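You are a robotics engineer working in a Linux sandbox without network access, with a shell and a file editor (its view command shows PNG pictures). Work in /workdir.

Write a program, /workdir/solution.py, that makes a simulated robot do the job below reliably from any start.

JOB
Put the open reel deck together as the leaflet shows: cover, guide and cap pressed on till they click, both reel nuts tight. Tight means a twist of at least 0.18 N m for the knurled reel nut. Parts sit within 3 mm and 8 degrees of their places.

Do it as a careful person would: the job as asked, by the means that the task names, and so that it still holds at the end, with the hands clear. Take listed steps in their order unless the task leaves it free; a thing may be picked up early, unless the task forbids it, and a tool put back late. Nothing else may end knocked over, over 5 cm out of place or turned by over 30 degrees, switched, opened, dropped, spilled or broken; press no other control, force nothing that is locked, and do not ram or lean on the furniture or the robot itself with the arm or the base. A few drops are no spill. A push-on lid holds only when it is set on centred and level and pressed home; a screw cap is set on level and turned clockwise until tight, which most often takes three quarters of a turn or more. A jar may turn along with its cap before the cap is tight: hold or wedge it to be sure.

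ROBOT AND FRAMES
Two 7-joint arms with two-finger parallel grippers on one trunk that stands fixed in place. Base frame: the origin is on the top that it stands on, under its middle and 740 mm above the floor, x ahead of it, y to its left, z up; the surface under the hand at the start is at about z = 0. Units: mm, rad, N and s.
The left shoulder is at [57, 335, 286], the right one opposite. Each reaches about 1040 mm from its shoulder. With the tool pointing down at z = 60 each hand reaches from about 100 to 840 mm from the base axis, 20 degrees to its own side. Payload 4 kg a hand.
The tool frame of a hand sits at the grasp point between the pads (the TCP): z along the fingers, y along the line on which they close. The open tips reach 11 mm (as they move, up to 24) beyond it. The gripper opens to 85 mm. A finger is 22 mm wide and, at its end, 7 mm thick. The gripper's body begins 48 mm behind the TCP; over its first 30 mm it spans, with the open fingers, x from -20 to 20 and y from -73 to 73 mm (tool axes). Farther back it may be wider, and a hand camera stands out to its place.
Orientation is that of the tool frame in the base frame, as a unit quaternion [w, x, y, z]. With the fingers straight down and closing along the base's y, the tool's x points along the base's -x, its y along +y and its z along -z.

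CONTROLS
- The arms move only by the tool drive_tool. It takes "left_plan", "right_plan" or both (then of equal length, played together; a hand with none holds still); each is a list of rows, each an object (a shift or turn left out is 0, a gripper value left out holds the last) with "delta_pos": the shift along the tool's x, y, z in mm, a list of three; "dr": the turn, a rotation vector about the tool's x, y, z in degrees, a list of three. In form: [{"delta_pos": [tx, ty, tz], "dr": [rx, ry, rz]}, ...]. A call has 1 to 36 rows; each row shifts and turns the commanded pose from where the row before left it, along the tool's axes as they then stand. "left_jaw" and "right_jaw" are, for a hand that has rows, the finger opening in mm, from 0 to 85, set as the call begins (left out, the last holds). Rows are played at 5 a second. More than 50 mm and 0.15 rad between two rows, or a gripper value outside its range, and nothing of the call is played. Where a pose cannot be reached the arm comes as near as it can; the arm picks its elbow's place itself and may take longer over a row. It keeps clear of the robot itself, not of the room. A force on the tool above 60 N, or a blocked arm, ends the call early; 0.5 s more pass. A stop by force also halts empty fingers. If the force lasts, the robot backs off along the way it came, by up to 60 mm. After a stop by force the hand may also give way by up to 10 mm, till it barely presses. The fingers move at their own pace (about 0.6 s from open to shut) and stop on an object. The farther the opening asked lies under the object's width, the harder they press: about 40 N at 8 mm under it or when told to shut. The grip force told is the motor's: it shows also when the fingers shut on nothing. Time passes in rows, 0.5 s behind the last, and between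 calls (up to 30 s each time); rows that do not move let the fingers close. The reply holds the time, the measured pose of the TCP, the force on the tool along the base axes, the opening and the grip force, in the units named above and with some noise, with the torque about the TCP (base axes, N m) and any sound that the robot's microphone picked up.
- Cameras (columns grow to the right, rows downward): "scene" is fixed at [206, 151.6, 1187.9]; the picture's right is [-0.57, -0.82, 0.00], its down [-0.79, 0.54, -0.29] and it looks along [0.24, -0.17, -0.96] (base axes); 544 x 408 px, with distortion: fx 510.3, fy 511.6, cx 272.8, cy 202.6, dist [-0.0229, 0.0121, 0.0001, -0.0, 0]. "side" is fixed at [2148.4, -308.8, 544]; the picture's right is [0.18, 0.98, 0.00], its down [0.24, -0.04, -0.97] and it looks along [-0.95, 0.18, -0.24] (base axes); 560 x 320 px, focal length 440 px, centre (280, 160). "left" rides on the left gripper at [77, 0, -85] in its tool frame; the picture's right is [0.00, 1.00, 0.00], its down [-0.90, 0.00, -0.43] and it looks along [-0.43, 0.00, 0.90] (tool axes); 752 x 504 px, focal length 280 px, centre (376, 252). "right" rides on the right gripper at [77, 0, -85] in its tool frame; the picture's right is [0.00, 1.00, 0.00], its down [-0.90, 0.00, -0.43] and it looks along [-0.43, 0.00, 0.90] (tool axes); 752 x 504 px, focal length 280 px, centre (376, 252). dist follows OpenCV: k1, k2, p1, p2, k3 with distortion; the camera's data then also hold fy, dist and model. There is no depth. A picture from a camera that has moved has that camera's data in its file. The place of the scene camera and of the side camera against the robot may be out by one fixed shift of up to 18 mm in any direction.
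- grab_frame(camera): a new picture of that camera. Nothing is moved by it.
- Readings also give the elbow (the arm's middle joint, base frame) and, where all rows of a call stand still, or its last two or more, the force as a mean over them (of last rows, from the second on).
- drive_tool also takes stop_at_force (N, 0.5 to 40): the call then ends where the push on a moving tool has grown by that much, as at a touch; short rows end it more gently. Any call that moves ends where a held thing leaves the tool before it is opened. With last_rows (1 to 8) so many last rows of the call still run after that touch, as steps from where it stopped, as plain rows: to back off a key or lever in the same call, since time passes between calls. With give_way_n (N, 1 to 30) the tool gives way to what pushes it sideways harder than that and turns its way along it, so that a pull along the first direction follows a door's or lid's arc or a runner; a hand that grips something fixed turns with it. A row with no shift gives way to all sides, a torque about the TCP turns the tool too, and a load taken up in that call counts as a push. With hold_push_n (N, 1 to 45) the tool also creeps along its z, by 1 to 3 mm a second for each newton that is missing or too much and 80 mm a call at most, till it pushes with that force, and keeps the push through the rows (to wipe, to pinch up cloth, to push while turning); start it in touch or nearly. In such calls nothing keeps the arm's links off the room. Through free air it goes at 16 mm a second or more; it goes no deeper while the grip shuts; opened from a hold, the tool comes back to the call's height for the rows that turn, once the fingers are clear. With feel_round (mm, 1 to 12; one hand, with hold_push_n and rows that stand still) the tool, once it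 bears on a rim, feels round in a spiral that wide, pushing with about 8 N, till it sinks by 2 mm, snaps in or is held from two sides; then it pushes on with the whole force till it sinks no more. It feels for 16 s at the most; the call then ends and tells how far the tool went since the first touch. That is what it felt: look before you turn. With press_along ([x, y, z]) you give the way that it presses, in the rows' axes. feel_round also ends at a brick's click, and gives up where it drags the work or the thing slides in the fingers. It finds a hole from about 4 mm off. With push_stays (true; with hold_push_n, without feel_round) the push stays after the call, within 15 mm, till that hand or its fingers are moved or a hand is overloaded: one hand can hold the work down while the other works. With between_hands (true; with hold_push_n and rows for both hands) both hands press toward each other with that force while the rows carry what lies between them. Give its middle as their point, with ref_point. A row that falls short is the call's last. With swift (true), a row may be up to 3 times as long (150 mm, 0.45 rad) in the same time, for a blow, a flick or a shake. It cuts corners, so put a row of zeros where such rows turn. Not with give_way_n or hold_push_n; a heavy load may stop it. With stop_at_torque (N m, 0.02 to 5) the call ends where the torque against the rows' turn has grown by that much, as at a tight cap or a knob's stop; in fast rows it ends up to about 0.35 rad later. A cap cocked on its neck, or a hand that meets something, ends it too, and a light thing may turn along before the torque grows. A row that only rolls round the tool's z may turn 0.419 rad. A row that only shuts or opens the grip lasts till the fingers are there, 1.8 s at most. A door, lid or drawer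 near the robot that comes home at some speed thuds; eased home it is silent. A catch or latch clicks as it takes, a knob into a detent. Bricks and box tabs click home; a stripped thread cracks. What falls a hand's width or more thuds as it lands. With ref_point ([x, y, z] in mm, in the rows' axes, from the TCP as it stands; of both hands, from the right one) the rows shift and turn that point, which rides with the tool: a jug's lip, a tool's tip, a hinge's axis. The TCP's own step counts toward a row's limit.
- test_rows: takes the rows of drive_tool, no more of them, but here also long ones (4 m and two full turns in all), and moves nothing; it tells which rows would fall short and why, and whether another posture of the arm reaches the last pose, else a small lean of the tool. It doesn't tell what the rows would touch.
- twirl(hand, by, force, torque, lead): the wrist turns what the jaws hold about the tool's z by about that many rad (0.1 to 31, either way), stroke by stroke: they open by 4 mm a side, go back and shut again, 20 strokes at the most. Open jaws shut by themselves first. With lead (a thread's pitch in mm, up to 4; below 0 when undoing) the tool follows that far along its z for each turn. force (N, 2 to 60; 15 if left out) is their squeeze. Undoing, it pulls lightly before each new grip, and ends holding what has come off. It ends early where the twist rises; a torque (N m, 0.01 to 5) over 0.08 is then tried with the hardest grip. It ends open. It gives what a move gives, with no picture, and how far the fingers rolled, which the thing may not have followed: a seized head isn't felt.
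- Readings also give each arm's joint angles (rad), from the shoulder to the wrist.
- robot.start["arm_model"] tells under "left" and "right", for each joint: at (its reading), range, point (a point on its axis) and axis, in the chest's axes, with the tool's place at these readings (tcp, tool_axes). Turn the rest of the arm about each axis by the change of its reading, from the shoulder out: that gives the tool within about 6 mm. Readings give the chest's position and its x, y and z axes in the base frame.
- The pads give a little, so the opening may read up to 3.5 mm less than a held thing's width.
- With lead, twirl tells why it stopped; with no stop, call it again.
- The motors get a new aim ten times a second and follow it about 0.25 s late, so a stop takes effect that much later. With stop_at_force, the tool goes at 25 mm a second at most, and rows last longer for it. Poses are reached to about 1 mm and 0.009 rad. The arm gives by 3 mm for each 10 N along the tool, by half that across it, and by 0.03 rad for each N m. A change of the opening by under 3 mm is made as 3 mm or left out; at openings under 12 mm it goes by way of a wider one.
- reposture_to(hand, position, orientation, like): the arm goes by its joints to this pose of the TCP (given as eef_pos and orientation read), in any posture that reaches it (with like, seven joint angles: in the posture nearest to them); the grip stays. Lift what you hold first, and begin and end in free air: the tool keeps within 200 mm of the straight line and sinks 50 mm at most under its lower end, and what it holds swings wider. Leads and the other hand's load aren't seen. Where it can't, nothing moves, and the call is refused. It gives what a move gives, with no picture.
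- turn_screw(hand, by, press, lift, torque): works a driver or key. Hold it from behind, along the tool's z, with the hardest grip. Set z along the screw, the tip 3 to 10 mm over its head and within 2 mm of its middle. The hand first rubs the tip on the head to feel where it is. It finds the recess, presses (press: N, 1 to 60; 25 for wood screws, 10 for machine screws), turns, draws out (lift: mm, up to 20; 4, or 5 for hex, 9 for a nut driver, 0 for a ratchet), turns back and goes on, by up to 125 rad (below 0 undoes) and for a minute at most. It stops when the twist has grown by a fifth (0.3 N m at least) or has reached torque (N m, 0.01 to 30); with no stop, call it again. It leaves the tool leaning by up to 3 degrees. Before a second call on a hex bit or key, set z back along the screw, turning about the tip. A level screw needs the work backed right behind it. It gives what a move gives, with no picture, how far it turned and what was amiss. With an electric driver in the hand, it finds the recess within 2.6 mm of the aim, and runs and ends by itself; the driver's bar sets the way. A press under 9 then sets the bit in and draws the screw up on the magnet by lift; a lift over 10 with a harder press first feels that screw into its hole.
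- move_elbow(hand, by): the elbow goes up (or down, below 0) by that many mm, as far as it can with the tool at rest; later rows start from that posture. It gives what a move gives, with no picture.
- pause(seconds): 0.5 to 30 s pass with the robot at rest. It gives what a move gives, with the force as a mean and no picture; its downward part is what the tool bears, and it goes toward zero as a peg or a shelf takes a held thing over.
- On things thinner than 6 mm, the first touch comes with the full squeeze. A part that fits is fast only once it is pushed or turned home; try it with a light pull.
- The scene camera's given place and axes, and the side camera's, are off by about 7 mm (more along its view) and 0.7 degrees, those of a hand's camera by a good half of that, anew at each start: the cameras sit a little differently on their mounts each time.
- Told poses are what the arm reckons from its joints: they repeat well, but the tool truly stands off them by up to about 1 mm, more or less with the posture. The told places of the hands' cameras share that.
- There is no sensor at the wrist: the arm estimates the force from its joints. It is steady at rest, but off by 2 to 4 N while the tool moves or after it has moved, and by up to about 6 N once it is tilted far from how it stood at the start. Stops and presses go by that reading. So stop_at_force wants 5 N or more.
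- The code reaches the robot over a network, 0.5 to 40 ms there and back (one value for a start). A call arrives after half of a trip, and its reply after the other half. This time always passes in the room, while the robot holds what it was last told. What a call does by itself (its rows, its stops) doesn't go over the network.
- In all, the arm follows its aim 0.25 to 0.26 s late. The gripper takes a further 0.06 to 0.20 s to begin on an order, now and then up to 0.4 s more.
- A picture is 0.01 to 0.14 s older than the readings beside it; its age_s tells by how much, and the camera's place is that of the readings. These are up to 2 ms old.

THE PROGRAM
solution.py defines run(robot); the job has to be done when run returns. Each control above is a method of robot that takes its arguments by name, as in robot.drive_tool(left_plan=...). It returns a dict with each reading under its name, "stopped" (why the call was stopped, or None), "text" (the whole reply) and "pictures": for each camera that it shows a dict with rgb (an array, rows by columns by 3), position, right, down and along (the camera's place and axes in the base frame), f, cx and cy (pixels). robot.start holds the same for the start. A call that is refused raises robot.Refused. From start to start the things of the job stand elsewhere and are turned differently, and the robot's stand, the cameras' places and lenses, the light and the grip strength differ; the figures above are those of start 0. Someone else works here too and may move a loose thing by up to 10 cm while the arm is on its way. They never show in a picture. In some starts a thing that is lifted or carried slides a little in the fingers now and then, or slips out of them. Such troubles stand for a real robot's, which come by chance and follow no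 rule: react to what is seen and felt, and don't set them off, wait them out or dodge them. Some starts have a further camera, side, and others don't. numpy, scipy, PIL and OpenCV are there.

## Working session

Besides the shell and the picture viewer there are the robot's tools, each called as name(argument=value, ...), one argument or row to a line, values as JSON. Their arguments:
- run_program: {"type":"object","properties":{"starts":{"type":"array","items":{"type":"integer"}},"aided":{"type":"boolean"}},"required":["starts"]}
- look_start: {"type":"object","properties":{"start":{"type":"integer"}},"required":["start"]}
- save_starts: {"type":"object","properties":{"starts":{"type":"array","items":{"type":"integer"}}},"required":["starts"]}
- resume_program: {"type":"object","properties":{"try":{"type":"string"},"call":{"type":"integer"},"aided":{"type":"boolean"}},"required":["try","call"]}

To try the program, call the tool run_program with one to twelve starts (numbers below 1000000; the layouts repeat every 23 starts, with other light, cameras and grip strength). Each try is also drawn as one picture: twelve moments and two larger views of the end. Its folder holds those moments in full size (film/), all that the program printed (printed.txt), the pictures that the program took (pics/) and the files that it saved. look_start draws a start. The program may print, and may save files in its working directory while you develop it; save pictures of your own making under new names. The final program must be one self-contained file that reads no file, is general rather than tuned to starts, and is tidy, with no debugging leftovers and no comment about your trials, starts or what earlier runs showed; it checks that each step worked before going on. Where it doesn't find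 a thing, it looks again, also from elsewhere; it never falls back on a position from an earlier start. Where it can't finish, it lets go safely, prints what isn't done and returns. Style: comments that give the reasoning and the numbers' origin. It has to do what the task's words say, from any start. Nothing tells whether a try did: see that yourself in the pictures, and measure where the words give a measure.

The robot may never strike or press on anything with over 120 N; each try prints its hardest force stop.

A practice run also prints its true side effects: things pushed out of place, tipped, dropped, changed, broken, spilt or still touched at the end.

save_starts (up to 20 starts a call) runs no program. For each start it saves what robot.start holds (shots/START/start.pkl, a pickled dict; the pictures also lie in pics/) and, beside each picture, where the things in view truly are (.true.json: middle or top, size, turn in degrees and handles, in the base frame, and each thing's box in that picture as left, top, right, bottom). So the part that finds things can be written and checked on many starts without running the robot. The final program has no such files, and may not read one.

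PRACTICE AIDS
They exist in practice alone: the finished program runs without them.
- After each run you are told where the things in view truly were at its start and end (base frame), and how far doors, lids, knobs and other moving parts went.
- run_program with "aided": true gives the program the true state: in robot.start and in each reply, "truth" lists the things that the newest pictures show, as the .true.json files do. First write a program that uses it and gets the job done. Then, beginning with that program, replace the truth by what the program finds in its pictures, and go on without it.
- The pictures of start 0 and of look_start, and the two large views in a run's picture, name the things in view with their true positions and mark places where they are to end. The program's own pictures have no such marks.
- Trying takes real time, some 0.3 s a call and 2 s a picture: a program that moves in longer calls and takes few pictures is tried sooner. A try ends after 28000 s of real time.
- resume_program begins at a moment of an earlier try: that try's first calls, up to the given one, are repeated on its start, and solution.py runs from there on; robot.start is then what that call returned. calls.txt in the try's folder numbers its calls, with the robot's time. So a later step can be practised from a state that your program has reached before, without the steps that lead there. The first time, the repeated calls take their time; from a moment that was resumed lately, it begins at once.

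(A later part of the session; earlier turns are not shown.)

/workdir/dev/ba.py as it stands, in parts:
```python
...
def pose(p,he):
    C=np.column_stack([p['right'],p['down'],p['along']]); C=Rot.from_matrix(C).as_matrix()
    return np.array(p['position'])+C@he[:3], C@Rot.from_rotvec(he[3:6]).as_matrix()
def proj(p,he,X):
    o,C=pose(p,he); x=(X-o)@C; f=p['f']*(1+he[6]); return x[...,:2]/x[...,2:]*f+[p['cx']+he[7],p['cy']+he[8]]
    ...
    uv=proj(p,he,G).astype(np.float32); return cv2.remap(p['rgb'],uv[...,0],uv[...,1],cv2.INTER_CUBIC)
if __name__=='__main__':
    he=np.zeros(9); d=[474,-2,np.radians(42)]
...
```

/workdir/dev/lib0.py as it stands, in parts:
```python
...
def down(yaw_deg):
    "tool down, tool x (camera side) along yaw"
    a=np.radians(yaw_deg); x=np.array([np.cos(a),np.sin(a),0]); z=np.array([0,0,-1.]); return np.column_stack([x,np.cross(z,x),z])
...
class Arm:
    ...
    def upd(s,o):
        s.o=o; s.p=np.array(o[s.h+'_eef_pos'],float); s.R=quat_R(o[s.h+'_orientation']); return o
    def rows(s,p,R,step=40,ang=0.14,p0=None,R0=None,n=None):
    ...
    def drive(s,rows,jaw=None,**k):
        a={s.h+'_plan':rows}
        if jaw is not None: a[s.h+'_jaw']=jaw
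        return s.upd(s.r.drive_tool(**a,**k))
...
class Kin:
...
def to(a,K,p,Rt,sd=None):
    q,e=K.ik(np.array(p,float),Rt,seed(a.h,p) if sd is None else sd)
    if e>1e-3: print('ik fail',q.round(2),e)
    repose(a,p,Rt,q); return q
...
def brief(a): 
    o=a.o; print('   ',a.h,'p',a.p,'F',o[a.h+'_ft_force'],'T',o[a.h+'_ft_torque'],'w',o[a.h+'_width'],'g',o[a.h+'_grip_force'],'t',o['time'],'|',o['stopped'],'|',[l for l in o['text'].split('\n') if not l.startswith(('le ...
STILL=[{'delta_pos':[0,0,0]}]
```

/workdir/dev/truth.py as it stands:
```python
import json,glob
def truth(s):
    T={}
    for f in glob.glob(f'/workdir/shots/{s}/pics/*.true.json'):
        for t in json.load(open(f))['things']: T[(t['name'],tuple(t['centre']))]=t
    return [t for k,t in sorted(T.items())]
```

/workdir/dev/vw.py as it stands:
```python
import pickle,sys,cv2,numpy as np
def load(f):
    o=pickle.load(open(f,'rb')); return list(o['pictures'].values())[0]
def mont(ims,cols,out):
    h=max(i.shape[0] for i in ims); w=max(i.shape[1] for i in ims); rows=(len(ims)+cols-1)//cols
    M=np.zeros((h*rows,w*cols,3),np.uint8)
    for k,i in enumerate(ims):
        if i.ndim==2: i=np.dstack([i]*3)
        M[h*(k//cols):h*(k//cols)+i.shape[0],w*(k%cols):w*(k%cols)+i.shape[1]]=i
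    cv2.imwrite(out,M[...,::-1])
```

View /workdir/v/a.png

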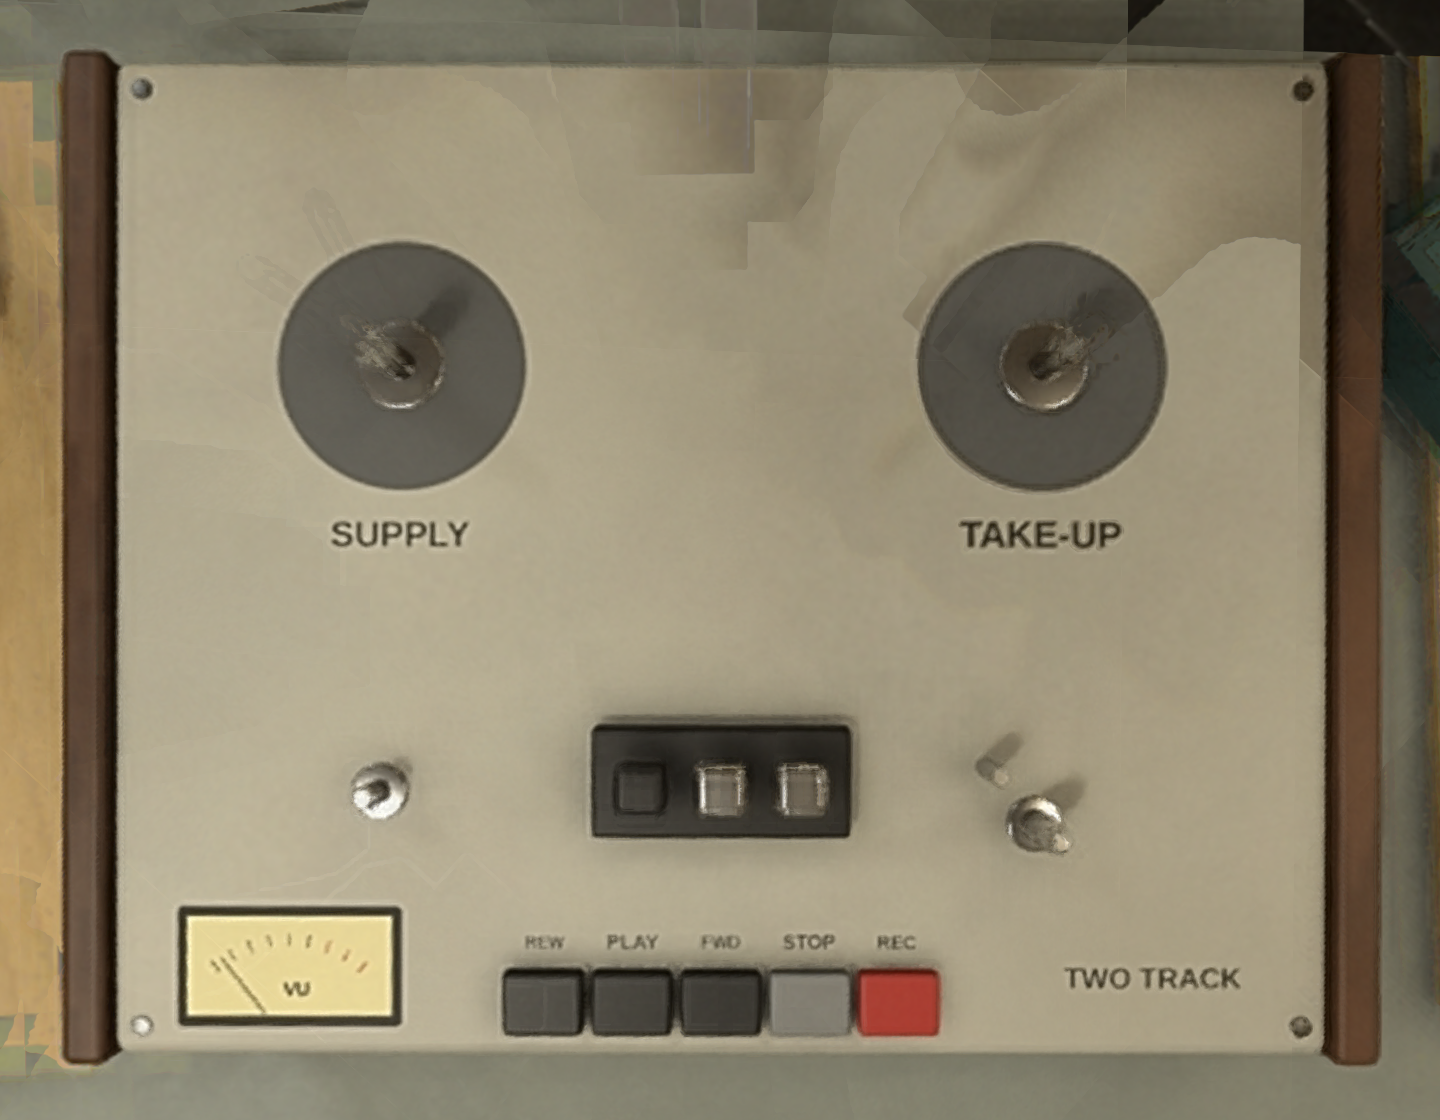

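```bash
cd /workdir && cat > dev/ba2.py <<'EOF'
import sys; sys.path.insert(0,'dev')
from ba import *
from scipy.ndimage import map_coordinates, gaussian_filter
x=np.load('dev/he.npy'); he0=x[1:].copy(); he0[6:]=0
def circ(u,v,r,z,n=60):
    t=np.linspace(0,2*np.pi,n,endpoint=False); N=np.c_[np.cos(t),np.sin(t),0*t]; return np.array([u,v,z])+r*N,N
def rect(u0,u1,v0,v1,z,m=2,n=12):
    P=[];N=[]
    for a in np.linspace(u0+m,u1-m,n): P+=[[a,v0,z],[a,v1,z]]; N+=[[0,-1,0],[0,1,0]]
    for a in np.linspace(v0+m,v1-m,n//2): P+=[[u0,a,z],[u1,a,z]]; N+=[[-1,0,0],[1,0,0]]
    return np.array(P,float),np.array(N,float)
g0=dict(du=80,dr=31,vu0=-136,vu1=-80,vv0=-116.5,vv1=-86.7,iw=2,bias=0)
def model(g):
    a=[circ(-g['du'],48.5,g['dr'],0),circ(g['du'],48.5,g['dr'],0),rect(g['vu0'],g['vu1'],g['vv0'],g['vv1'],0)]
    P,N=rect(g['vu0']+g['iw'],g['vu1']-g['iw'],g['vv0']+g['iw'],g['vv1']-g['iw'],0); a.append((P,-N))
    return np.vstack([x[0] for x in a]),np.vstack([x[1] for x in a])
def Rz(a): return Rot.from_rotvec([0,0,a]).as_matrix()
use=list(range(21))
Gy=[gaussian_filter(cv2.cvtColor(v['rgb'],cv2.COLOR_RGB2GRAY).astype(float),0.6) for v in V]
keys=list(g0)
x=np.r_[474.4,-1.7,68.9,np.radians(41.9),he0[:6],0,0,0,list(g0.values()),np.zeros(6*len(use))]
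n0=13+len(keys)
def unpack(x): return x[:4],x[4:13],dict(zip(keys,x[13:n0])),x[n0:].reshape(-1,6)
def toW(x,i,P):
    d,he,g,c=unpack(x); return (P@Rot.from_rotvec(c[i,3:]).as_matrix().T+c[i,:3])@Rz(d[3]).T+d[:3]
def pr(x,i,P): return proj(V[i],x[4:13],toW(x,i,P))
if __name__=='__main__':
  for it in range(4):
    obs=[]; P,N=model(unpack(x)[2])
    for i in use:
        uv=pr(x,i,P); T=np.cross(N,[0,0,1.]); t=pr(x,i,P+0.1*T)-uv; n=np.c_[t[:,1],-t[:,0]]; n/=np.linalg.norm(n,axis=1)[:,None]; n*=np.sign(((pr(x,i,P+0.1*N)-uv)*n).sum(1))[:,None]
        s=np.arange(-3,3.01,0.25); q=uv[:,None]+s[:,None]*n[:,None]
        pf=map_coordinates(Gy[i],[q[...,1],q[...,0]],order=3 if it==3 else 1); dd=pf[:,4:]-pf[:,:-4]; k=dd.argmax(1).clip(1,dd.shape[1]-2); r=np.arange(len(k))
        a,b,c=dd[r,k-1],dd[r,k],dd[r,k+1]; off=s[2:-2][k]+0.25*np.clip(0.5*(a-c)/(a-2*b+c-1e-9),-1,1)
        ok=(b>10)&(uv>5).all(1)&(uv<[747,499]).all(1)&(np.abs(off)<2.2)&~((uv[:,1]>280)&(np.abs(uv[:,0]-376)<45+np.maximum(0,uv[:,1]-350)*2.2))
        obs.append((ok,uv+off[:,None]*n,n))
    def res(x):
        d,he,g,c=unpack(x); P,N=model(g); o=[]
        for i,(ok,m,n) in zip(use,obs): o.append((((pr(x,i,P)-m)*n).sum(1)+g['bias'])[ok]/0.3)
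        return np.r_[np.concatenate(o),(c[:,:3]/0.3).ravel(),(c[:,3:]/0.001).ravel(),he[6]*1e4,he[7:]/0.3]
    r=least_squares(res,x,loss='soft_l1',x_scale='jac',max_nfev=8); x=r.x
    d,he,g,c=unpack(x); print(d[:3],np.degrees(d[3]),he[:3],np.degrees(he[3:6]),he[6:],{k:round(float(v),2) for k,v in g.items()},np.median(np.abs(r.fun))*0.3)
  print(np.c_[c[:,:3],np.degrees(c[:,3:])])
  np.save('dev/ba2.npy',x)
EOF
time python3 dev/ba2.py
cat > dev/cut.py <<'EOF'
import sys; sys.path.insert(0,'dev')
from ba2 import *
x=np.load('dev/ba2.npy')
def camD(i):
    d,he,g,c=unpack(x); o,C=pose(V[i],he); return (o-d[:3])@Rz(d[3])
def cut(i,u,v,W=14,H=42,s=12,face=None):
    e=camD(i)-[u,v,0]; e[2]=0; e/=np.linalg.norm(e); r=np.cross([0,0,1.],e) if face is None else np.array(face,float)
    a,b=np.meshgrid(np.arange(-W,W,1/s),np.arange(H,-4,-1/s)); P=np.array([u,v,0])+a[...,None]*r+b[...,None]*np.array([0,0,1.])
    uv=pr(x,i,P.reshape(-1,3)).reshape(*a.shape,2).astype(np.float32); im=cv2.remap(V[i]['rgb'],uv[...,0],uv[...,1],cv2.INTER_CUBIC)
    for k in range(-(W//5)*5,W,5): im[::3,int((k+W)*s)]=(0,255,255) if k==0 else (0,90,255)
    for k in range(0,H,5): im[int((H-k)*s),::3]=(0,255,255) if k%10==0 else (0,90,255)
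    cv2.putText(im,'%d r=%.2f,%.2f el%.0f'%(i,r[0],r[1],np.degrees(np.arctan2(camD(i)[2]-10,np.linalg.norm(camD(i)[:2]-[u,v])))),(2,14),0,0.45,(255,0,0))
    return im
if __name__=='__main__':
    mont([cut(11,-85.5,-57.5),cut(14,-85.5,-57.5),cut(15,78.3,-66),cut(14,78.3,-66),cut(15,67,-52),cut(17,80,48.5),cut(19,-80,48.5),cut(13,-80,48.5),cut(13,0,-69.3,14,42,face=[1,0,0]),cut(13,78.3,-66)],5,'v/a.png')
EOF
python3 dev/cut.py
```

```text
[474.367  -1.722  68.868] 41.90159296286581 [-3.662 -0.352 -0.989] [ 0.075 -0.238  0.185] [-0.    -0.073  0.008] {'du': 80.01, 'dr': 30.98, 'vu0': -135.83, 'vu1': -80.0, 'vv0': -116.41, 'vv1': -86.65, 'iw': 2.26, 'bias': 0.03} 0.14358165877746248
[474.303  -1.835  68.761] 41.95444535496883 [-3.634 -0.498 -0.885] [ 0.088 -0.231  0.134] [ 0.    -0.292 -0.222] {'du': 80.01, 'dr': 31.0, 'vu0': -135.92, 'vu1': -79.87, 'vv0': -116.51, 'vv1': -86.53, 'iw': 2.46, 'bias': -0.02} 0.13276026797500828
[474.297  -1.87   68.666] 41.97866146119957 [-3.662 -0.571 -0.788] [ 0.101 -0.23   0.116] [ 0.    -0.398 -0.313] {'du': 80.0, 'dr': 31.03, 'vu0': -135.95, 'vu1': -79.85, 'vv0': -116.54, 'vv1': -86.5, 'iw': 2.54, 'bias': -0.05} 0.1373813539406787
[474.31   -1.853  68.319] 41.989020320151866 [-3.745 -0.842 -0.452] [ 0.104 -0.222  0.107] [ 0.    -0.45  -0.437] {'du': 79.99, 'dr': 31.02, 'vu0': -135.93, 'vu1': -79.84, 'vv0': -116.52, 'vv1': -86.48, 'iw': 2.53, 'bias': -0.05} 0.06104902625680388
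[[-0.457 -0.297 -0.691 -0.007 -0.005 -0.03 ]
 [ 0.084  0.002  0.14  -0.015  0.014  0.022]
 [ 0.118  0.015 -0.085 -0.002 -0.002 -0.001]
 [-0.267 -0.081  0.009 -0.023  0.006  0.002]
 [-0.061 -0.161  0.056  0.022  0.005 -0.019]
 [ 0.122  0.192  0.169  0.018 -0.003 -0.017]
 [-0.18   0.166 -0.04   0.034  0.011  0.025]
 [-0.029 -0.104  0.233  0.014  0.014  0.002]
 [ 0.08   0.267  0.01   0.047 -0.012  0.078]
 [ 0.016  0.115 -0.135  0.023 -0.007  0.053]
 [ 0.345 -0.113  0.278 -0.018  0.035  0.024]
 [-0.019 -0.013 -0.228 -0.03   0.025 -0.049]
 [-0.008  0.141 -0.179  0.015 -0.003  0.014]
 [ 0.098 -0.265 -0.034  0.019  0.005 -0.031]
 [-0.087  0.112 -0.263 -0.003  0.02   0.028]
 [ 0.135  0.142  0.294  0.025  0.011 -0.03 ]
 [-0.101 -0.166 -0.266 -0.01   0.006  0.015]
 [ 0.234 -0.088  0.12   0.006  0.013 -0.048]
 [-0.251  0.374 -0.018 -0.     0.053  0.058]
 [ 0.018 -0.098  0.147  0.001  0.016 -0.053]
 [ 0.049 -0.058  0.122 -0.     0.02  -0.021]]
real	0m11.506s
user	0m13.368s
sys	0m0.311s
```

View /workdir/v/a.png

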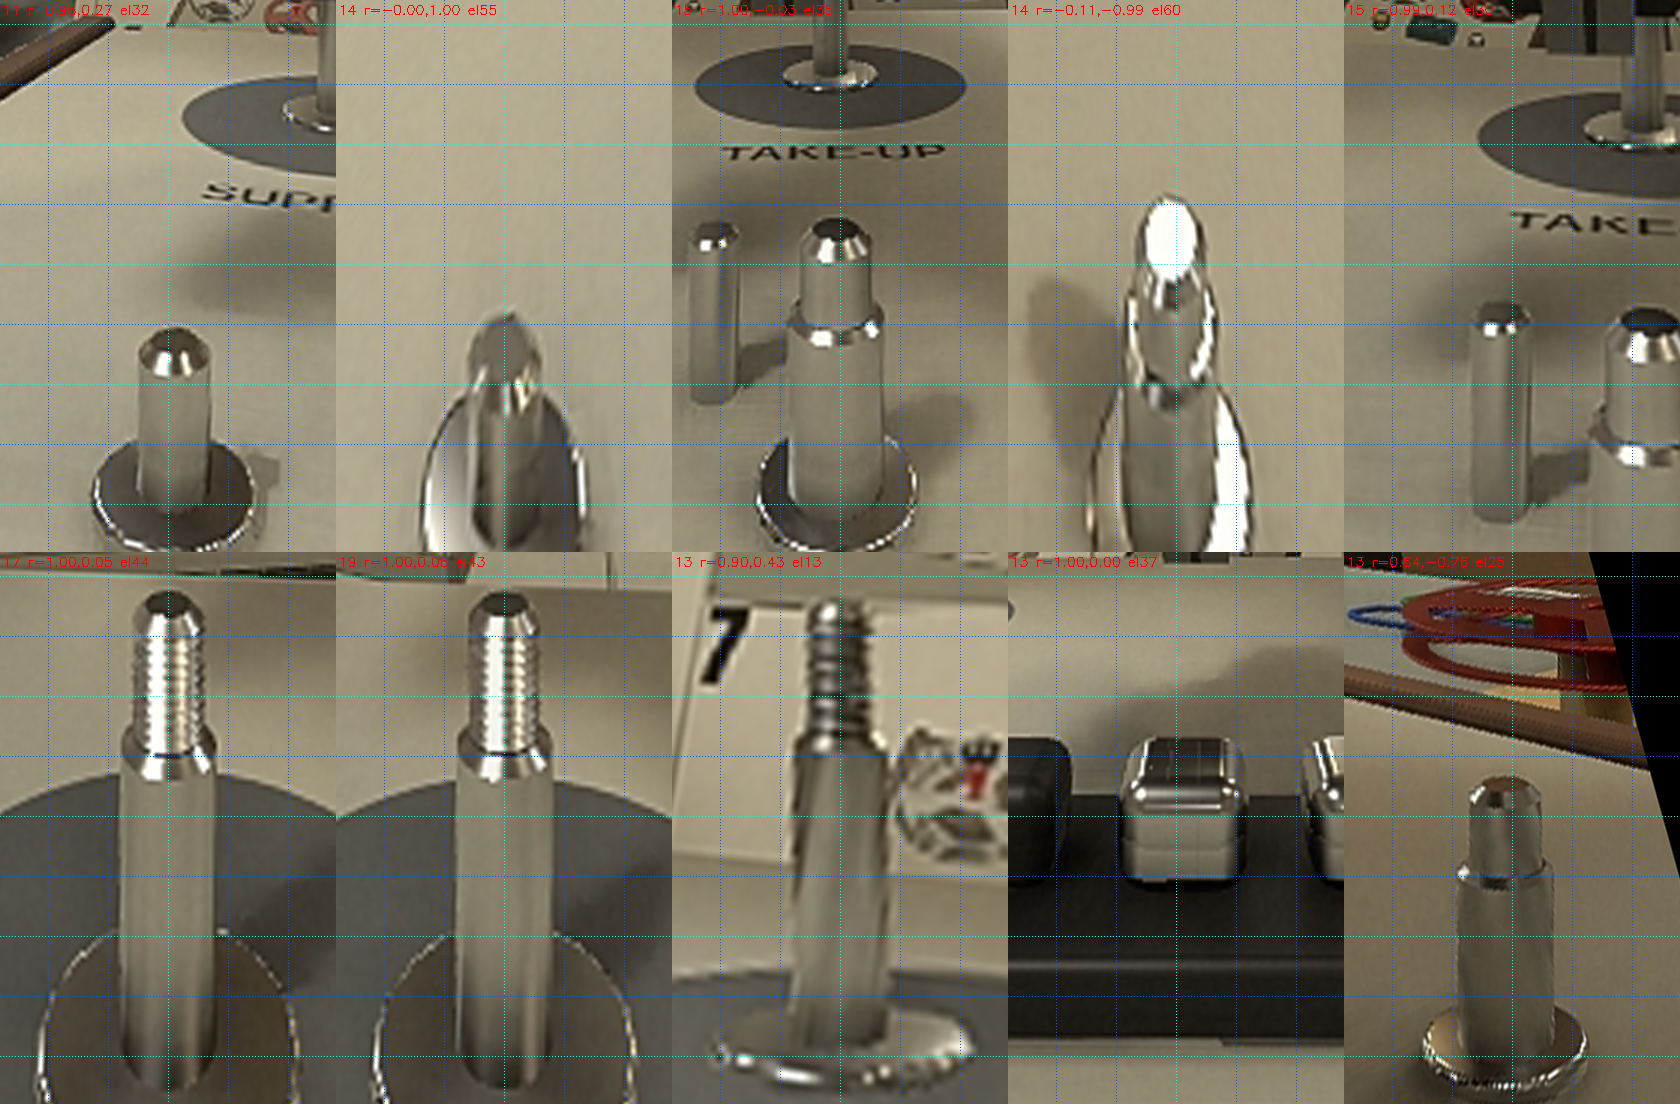

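```bash
cd /workdir && cat > dev/cut2.py <<'EOF'
import sys; sys.path.insert(0,'dev')
from cut import *
# design frame = this frame shifted by 1.5 in v
def boxsil(i,u0,u1,v0,v1,h,sides='lrfb',m=3):
    c=camD(i)+[0,1.5,0]; P=[];N=[]
    for s in sides:
        if s in 'lr':
            u=u0 if s=='l' else u1; n=[-1 if s=='l' else 1,0,0]; z=0 if (c[0]-u)*n[0]>0 else h
            for a in np.linspace(v0+m,v1-m,8): P.append([u,a-1.5,z]); N.append(n)
        else:
            v=v0 if s=='f' else v1; n=[0,-1 if s=='f' else 1,0]; z=0 if (c[1]-v)*n[1]>0 else h
            for a in np.linspace(u0+m,u1-m,8): P.append([a,v-1.5,z]); N.append(n)
    return np.array(P,float),np.array(N,float)
def fit(mod,g,views,name):
    g=np.array(g,float)
    for it in range(4):
        obs=[]
        for i in views:
            P,N=mod(i,g); uv=pr(x,i,P); T=np.cross(N,[0,0,1.]); t=pr(x,i,P+0.1*T)-uv; n=np.c_[t[:,1],-t[:,0]]; n/=np.linalg.norm(n,axis=1)[:,None]; n*=np.sign(((pr(x,i,P+0.1*N)-uv)*n).sum(1))[:,None]
            s=np.arange(-4,4.01,0.25); q=uv[:,None]+s[:,None]*n[:,None]
            pf=map_coordinates(Gy[i],[q[...,1],q[...,0]],order=3); dd=pf[:,4:]-pf[:,:-4]; k=dd.argmax(1).clip(1,dd.shape[1]-2); r=np.arange(len(k))
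            a,b,c=dd[r,k-1],dd[r,k],dd[r,k+1]; off=s[2:-2][k]+0.25*np.clip(0.5*(a-c)/(a-2*b+c-1e-9),-1,1)
            ok=(b>10)&(uv>5).all(1)&(uv<[747,499]).all(1)&~((uv[:,1]>280)&(np.abs(uv[:,0]-376)<45+np.maximum(0,uv[:,1]-350)*2.2)); obs.append((ok,uv+off[:,None]*n,n))
        r=least_squares(lambda g:np.concatenate([((pr(x,i,mod(i,g)[0])-m)*n).sum(1)[ok] for i,(ok,m,n) in zip(views,obs)]),g,loss='cauchy',f_scale=0.3); g=r.x
    print(name,g,np.median(np.abs(r.fun)),len(r.fun))
vs=list(range(17))
fit(lambda i,g:boxsil(i,*g),[-32,32,-66,-38,6],vs,'head')
def keys(i,g):
    a=[boxsil(i,-g[0]-g[1]*2,-g[1]*2+g[0],g[2],g[3],g[4],'lfb'),boxsil(i,-g[0]-g[1],-g[1]+g[0],g[2],g[3],g[4],'fb'),boxsil(i,-g[0],g[0],g[2],g[3],g[4],'fb'),boxsil(i,-g[0]+2*g[1],g[0]+2*g[1],g[2],g[3],g[4],'rfb')]
    return np.vstack([b[0] for b in a]),np.vstack([b[1] for b in a])
fit(keys,[10,22,-116,-100,5],list(range(11)),'keys')
def cheek(i,g):
    a=[boxsil(i,-200,-g[0],-115,115,4,'r'),boxsil(i,g[0],200,-115,115,4,'l')]
    P=np.vstack([b[0] for b in a]); P[:,2]+=g[1]; return P,np.vstack([b[1] for b in a])
fit(cheek,[151,0],list(range(21)),'cheek')
def plane(i,z,c,W,s,step=10,frameR=0):
    a,b=np.meshgrid(np.arange(-W[0],W[0],1/s),np.arange(W[1],-W[1],-1/s)); P=np.dstack([a,b,0*a])@Rz(frameR).T+[c[0],c[1],z]
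    uv=proj(V[i],x[4:13],P).astype(np.float32); im=cv2.remap(V[i]['rgb'],uv[...,0],uv[...,1],cv2.INTER_CUBIC)
    for k in range(-(W[0]//step)*step,W[0],step): im[::3,int((k+W[0])*s)]=(0,255,255) if k%(5*step)==0 else (0,90,255)
    for k in range(-(W[1]//step)*step+step,W[1],step): im[int((W[1]-k)*s),::3]=(0,255,255) if k%(5*step)==0 else (0,90,255)
    return im
mont([plane(21,56,(206,-148),(75,75),5.5,10,np.radians(24)),cv2.resize(plane(24,9,(258,-202),(110,170),2.4,10,np.radians(44)),None,fx=1,fy=1)],2,'v/a.png')
EOF
python3 dev/cut2.py
```

```text
head [-31.556  31.577 -66.552 -39.398   6.044] 0.18596663414156953 520
keys [ 3960.816 -1953.397  -115.958  -100.286     3.184] 0.16142934147297697 272
cheek [151.827  -1.375] 0.15995834049976337 209
```

View /workdir/v/a.png

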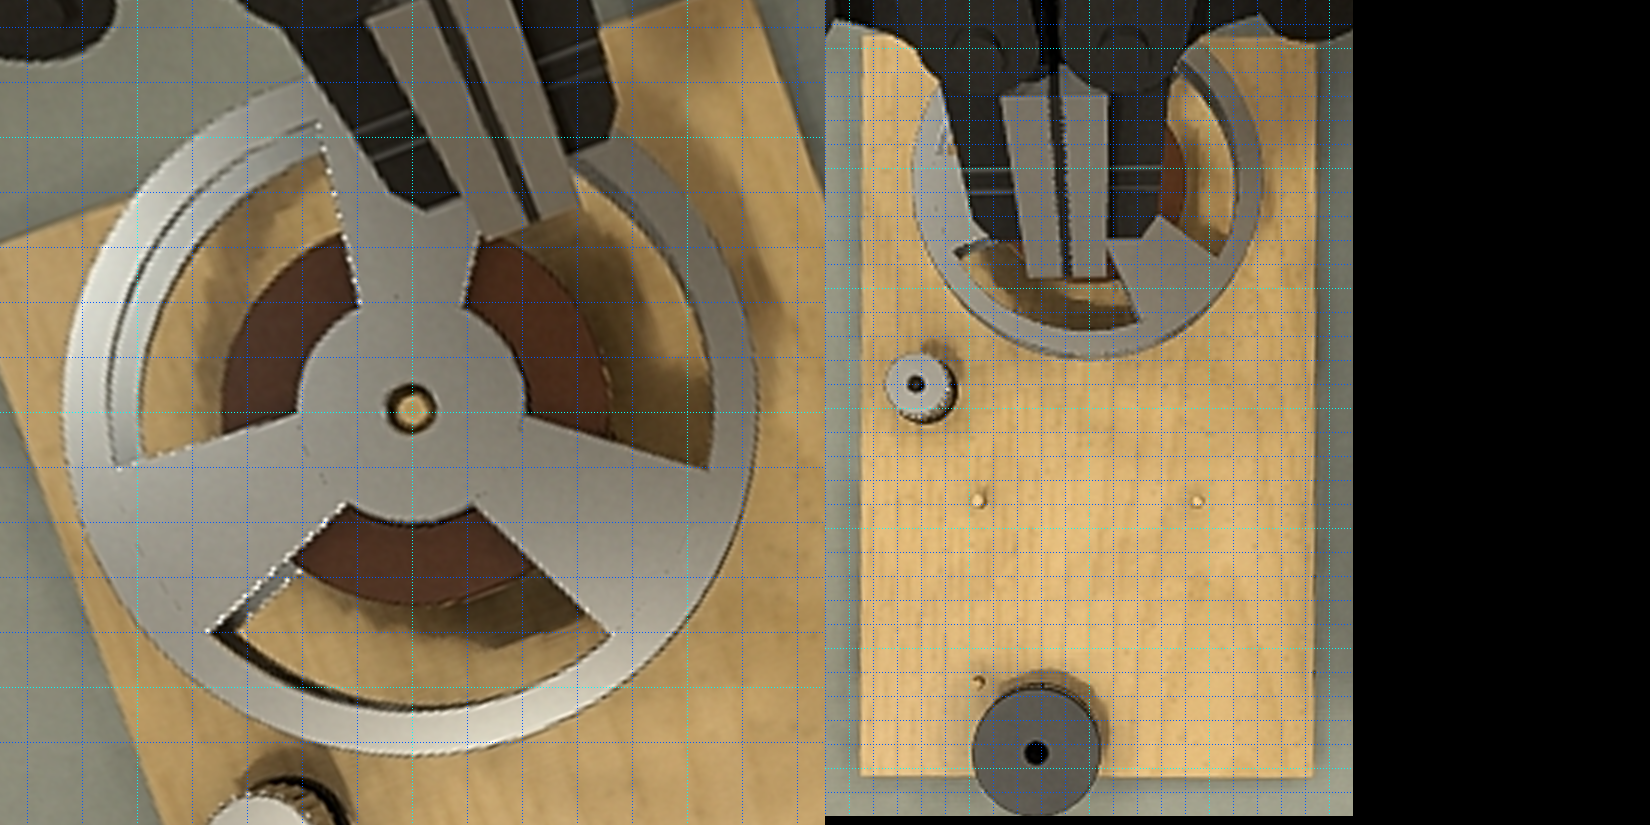

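```bash
cd /workdir && cat > dev/leaf.py <<'EOF'
import sys; sys.path.insert(0,'dev')
from cut import *
from truth import truth
c=np.array([253,232,0.]); R=Rz(np.radians(51))
ims=[]
for i in (26,27):
    im=V[i]['rgb'].copy()
    Q=np.array([[-210,-95,2],[210,-95,2],[210,58,264],[-210,58,264]])@R.T+c
    uv=proj(V[i],x[4:13],Q); print(uv)
    cv2.polylines(im,[np.round(uv*16).astype(np.int32)],True,(255,0,255),1,cv2.LINE_AA,4); ims.append(np.rot90(im,2))
mont(ims,2,'v/a.png')
for s in range(23):
    T=truth(s); d=[t for t in T if t['name']=='open reel deck'][0]; Rd=Rz(np.radians(d['yaw']))
    print(s,[(t['name'][:8],((np.array(t['centre'])-d['centre'])@Rd)[:2].round().tolist(),t['yaw']-d['yaw']) for t in T if 'board' in t['name'] or 'leaflet' in t['name']])
EOF
python3 dev/leaf.py
cat > dev/e1.py <<'EOF'
def run(robot):
    st=robot.start
    R=Arm(robot,'right'); KR=Kin(st,'right')
    P=np.array([480,-100,200.]); Rt=down(20)
    to(R,KR,P+[0,0,100],Rt)
    cp,cR=P+[0,0,100],Rt
    def mv(p,n=None,extra=0):
        nonlocal cp
        R.drive(R.rows(p,Rt,p0=cp,R0=Rt,n=n)+STILL*extra); cp=np.array(p,float); print('  cmd',np.round(cp-P,2),'meas-cmd',np.round(R.p-cp,2),R.o['right_ft_force'],R.o['time'])
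    mv(P); R.upd(robot.pause(seconds=1)); print(R.p-cp); mv(P); mv(P,extra=3)
    for d in ([30,0,0],[-30,0,0],[0,30,0],[0,0,30],[0,0,-30]):
        mv(P+d); mv(P); print('corr'); mv(cp+(P-R.p)); print(R.p-P); mv(cp+(P-R.p)); print(R.p-P)
    for k in range(8): mv(cp+[0.3,0,0])
    o=R.drive([{'delta_pos':[0,0,5]}]*4,stop_at_force=6); brief(R)
    for w in (40,20,14,11,9,6,12,15,17,0,13): R.drive(STILL,jaw=w); print(w,R.o['right_width'],R.o['time'])
EOF
cat dev/lib0.py dev/e1.py > solution.py
```

```text
[[455.113 180.115]
 [213.952 201.339]
 [213.326 379.063]
 [472.236 372.39 ]]
[[436.989 162.919]
 [113.37   63.64 ]
 [ 31.859 330.734]
 [408.258 364.18 ]]
0 [('reel boa', [-306.0, -21.0], 10.0)]
1 [('reel boa', [-327.0, 25.0], -2.0), ('reel dec', [12.0, 335.0], -6.0), ('roller b', [293.0, -36.0], -5.0)]
2 [('reel boa', [-314.0, -13.0], 1.0), ('reel dec', [15.0, 343.0], 5.0)]
3 [('reel boa', [-309.0, -27.0], -6.0), ('reel dec', [-5.0, 351.0], -2.0), ('roller b', [298.0, -12.0], -3.0)]
4 [('reel boa', [-312.0, -47.0], 11.0), ('reel dec', [-36.0, 346.0], 10.0), ('roller b', [308.0, 58.0], 8.0)]
5 [('reel boa', [-295.0, 32.0], -8.0), ('reel dec', [28.0, 362.0], -1.0), ('roller b', [298.0, 10.0], -6.0)]
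6 [('reel boa', [-302.0, -66.0], -1.0), ('reel dec', [-25.0, 311.0], 17.0), ('roller b', [298.0, 8.0], 7.0)]
7 [('reel boa', [-289.0, 41.0], -6.0), ('reel dec', [10.0, 330.0], -2.0), ('roller b', [310.0, 9.0], -6.0)]
8 [('reel boa', [-314.0, -40.0], 9.0), ('reel dec', [-3.0, 340.0], 12.0), ('roller b', [294.0, 36.0], 6.0)]
9 [('reel boa', [-303.0, 16.0], -6.0), ('reel dec', [41.0, 304.0], -9.0), ('roller b', [331.0, -48.0], -4.0)]
10 [('reel boa', [-322.0, -18.0], -2.0), ('reel dec', [-3.0, 317.0], -3.0), ('roller b', [323.0, -9.0], -4.0)]
11 [('reel boa', [-294.0, -4.0], 2.0)]
12 [('reel boa', [-350.0, 3.0], 0.0), ('reel dec', [-34.0, 353.0], 4.0), ('roller b', [293.0, 11.0], 1.0)]
13 []
14 [('reel boa', [-329.0, -18.0], 0.0), ('reel dec', [-1.0, 314.0], 7.0), ('roller b', [310.0, -16.0], 0.0)]
15 [('reel boa', [-298.0, -27.0], 2.0), ('reel dec', [-2.0, 334.0], -5.0), ('roller b', [310.0, -16.0], 0.0)]
16 [('reel boa', [-329.0, 39.0], -3.0), ('reel dec', [-22.0, 338.0], 8.0), ('roller b', [295.0, -13.0], -3.0)]
17 [('reel boa', [-306.0, 1.0], -3.0), ('reel dec', [-34.0, 329.0], -1.0), ('roller b', [291.0, 31.0], 4.0)]
18 [('reel boa', [-326.0, 0.0], -3.0)]
19 [('reel boa', [-300.0, 36.0], -3.0)]
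20 [('reel boa', [-314.0, -4.0], 0.0), ('reel dec', [20.0, 352.0], -5.0), ('roller b', [296.0, -36.0], -4.0)]
21 [('reel boa', [-348.0, 12.0], -1.0), ('reel dec', [-27.0, 339.0], 4.0), ('roller b', [286.0, 1.0], -1.0)]
22 [('reel boa', [-318.0, 24.0], -4.0), ('reel dec', [-12.0, 344.0], -11.0), ('roller b', [293.0, -39.0], -5.0)]
```

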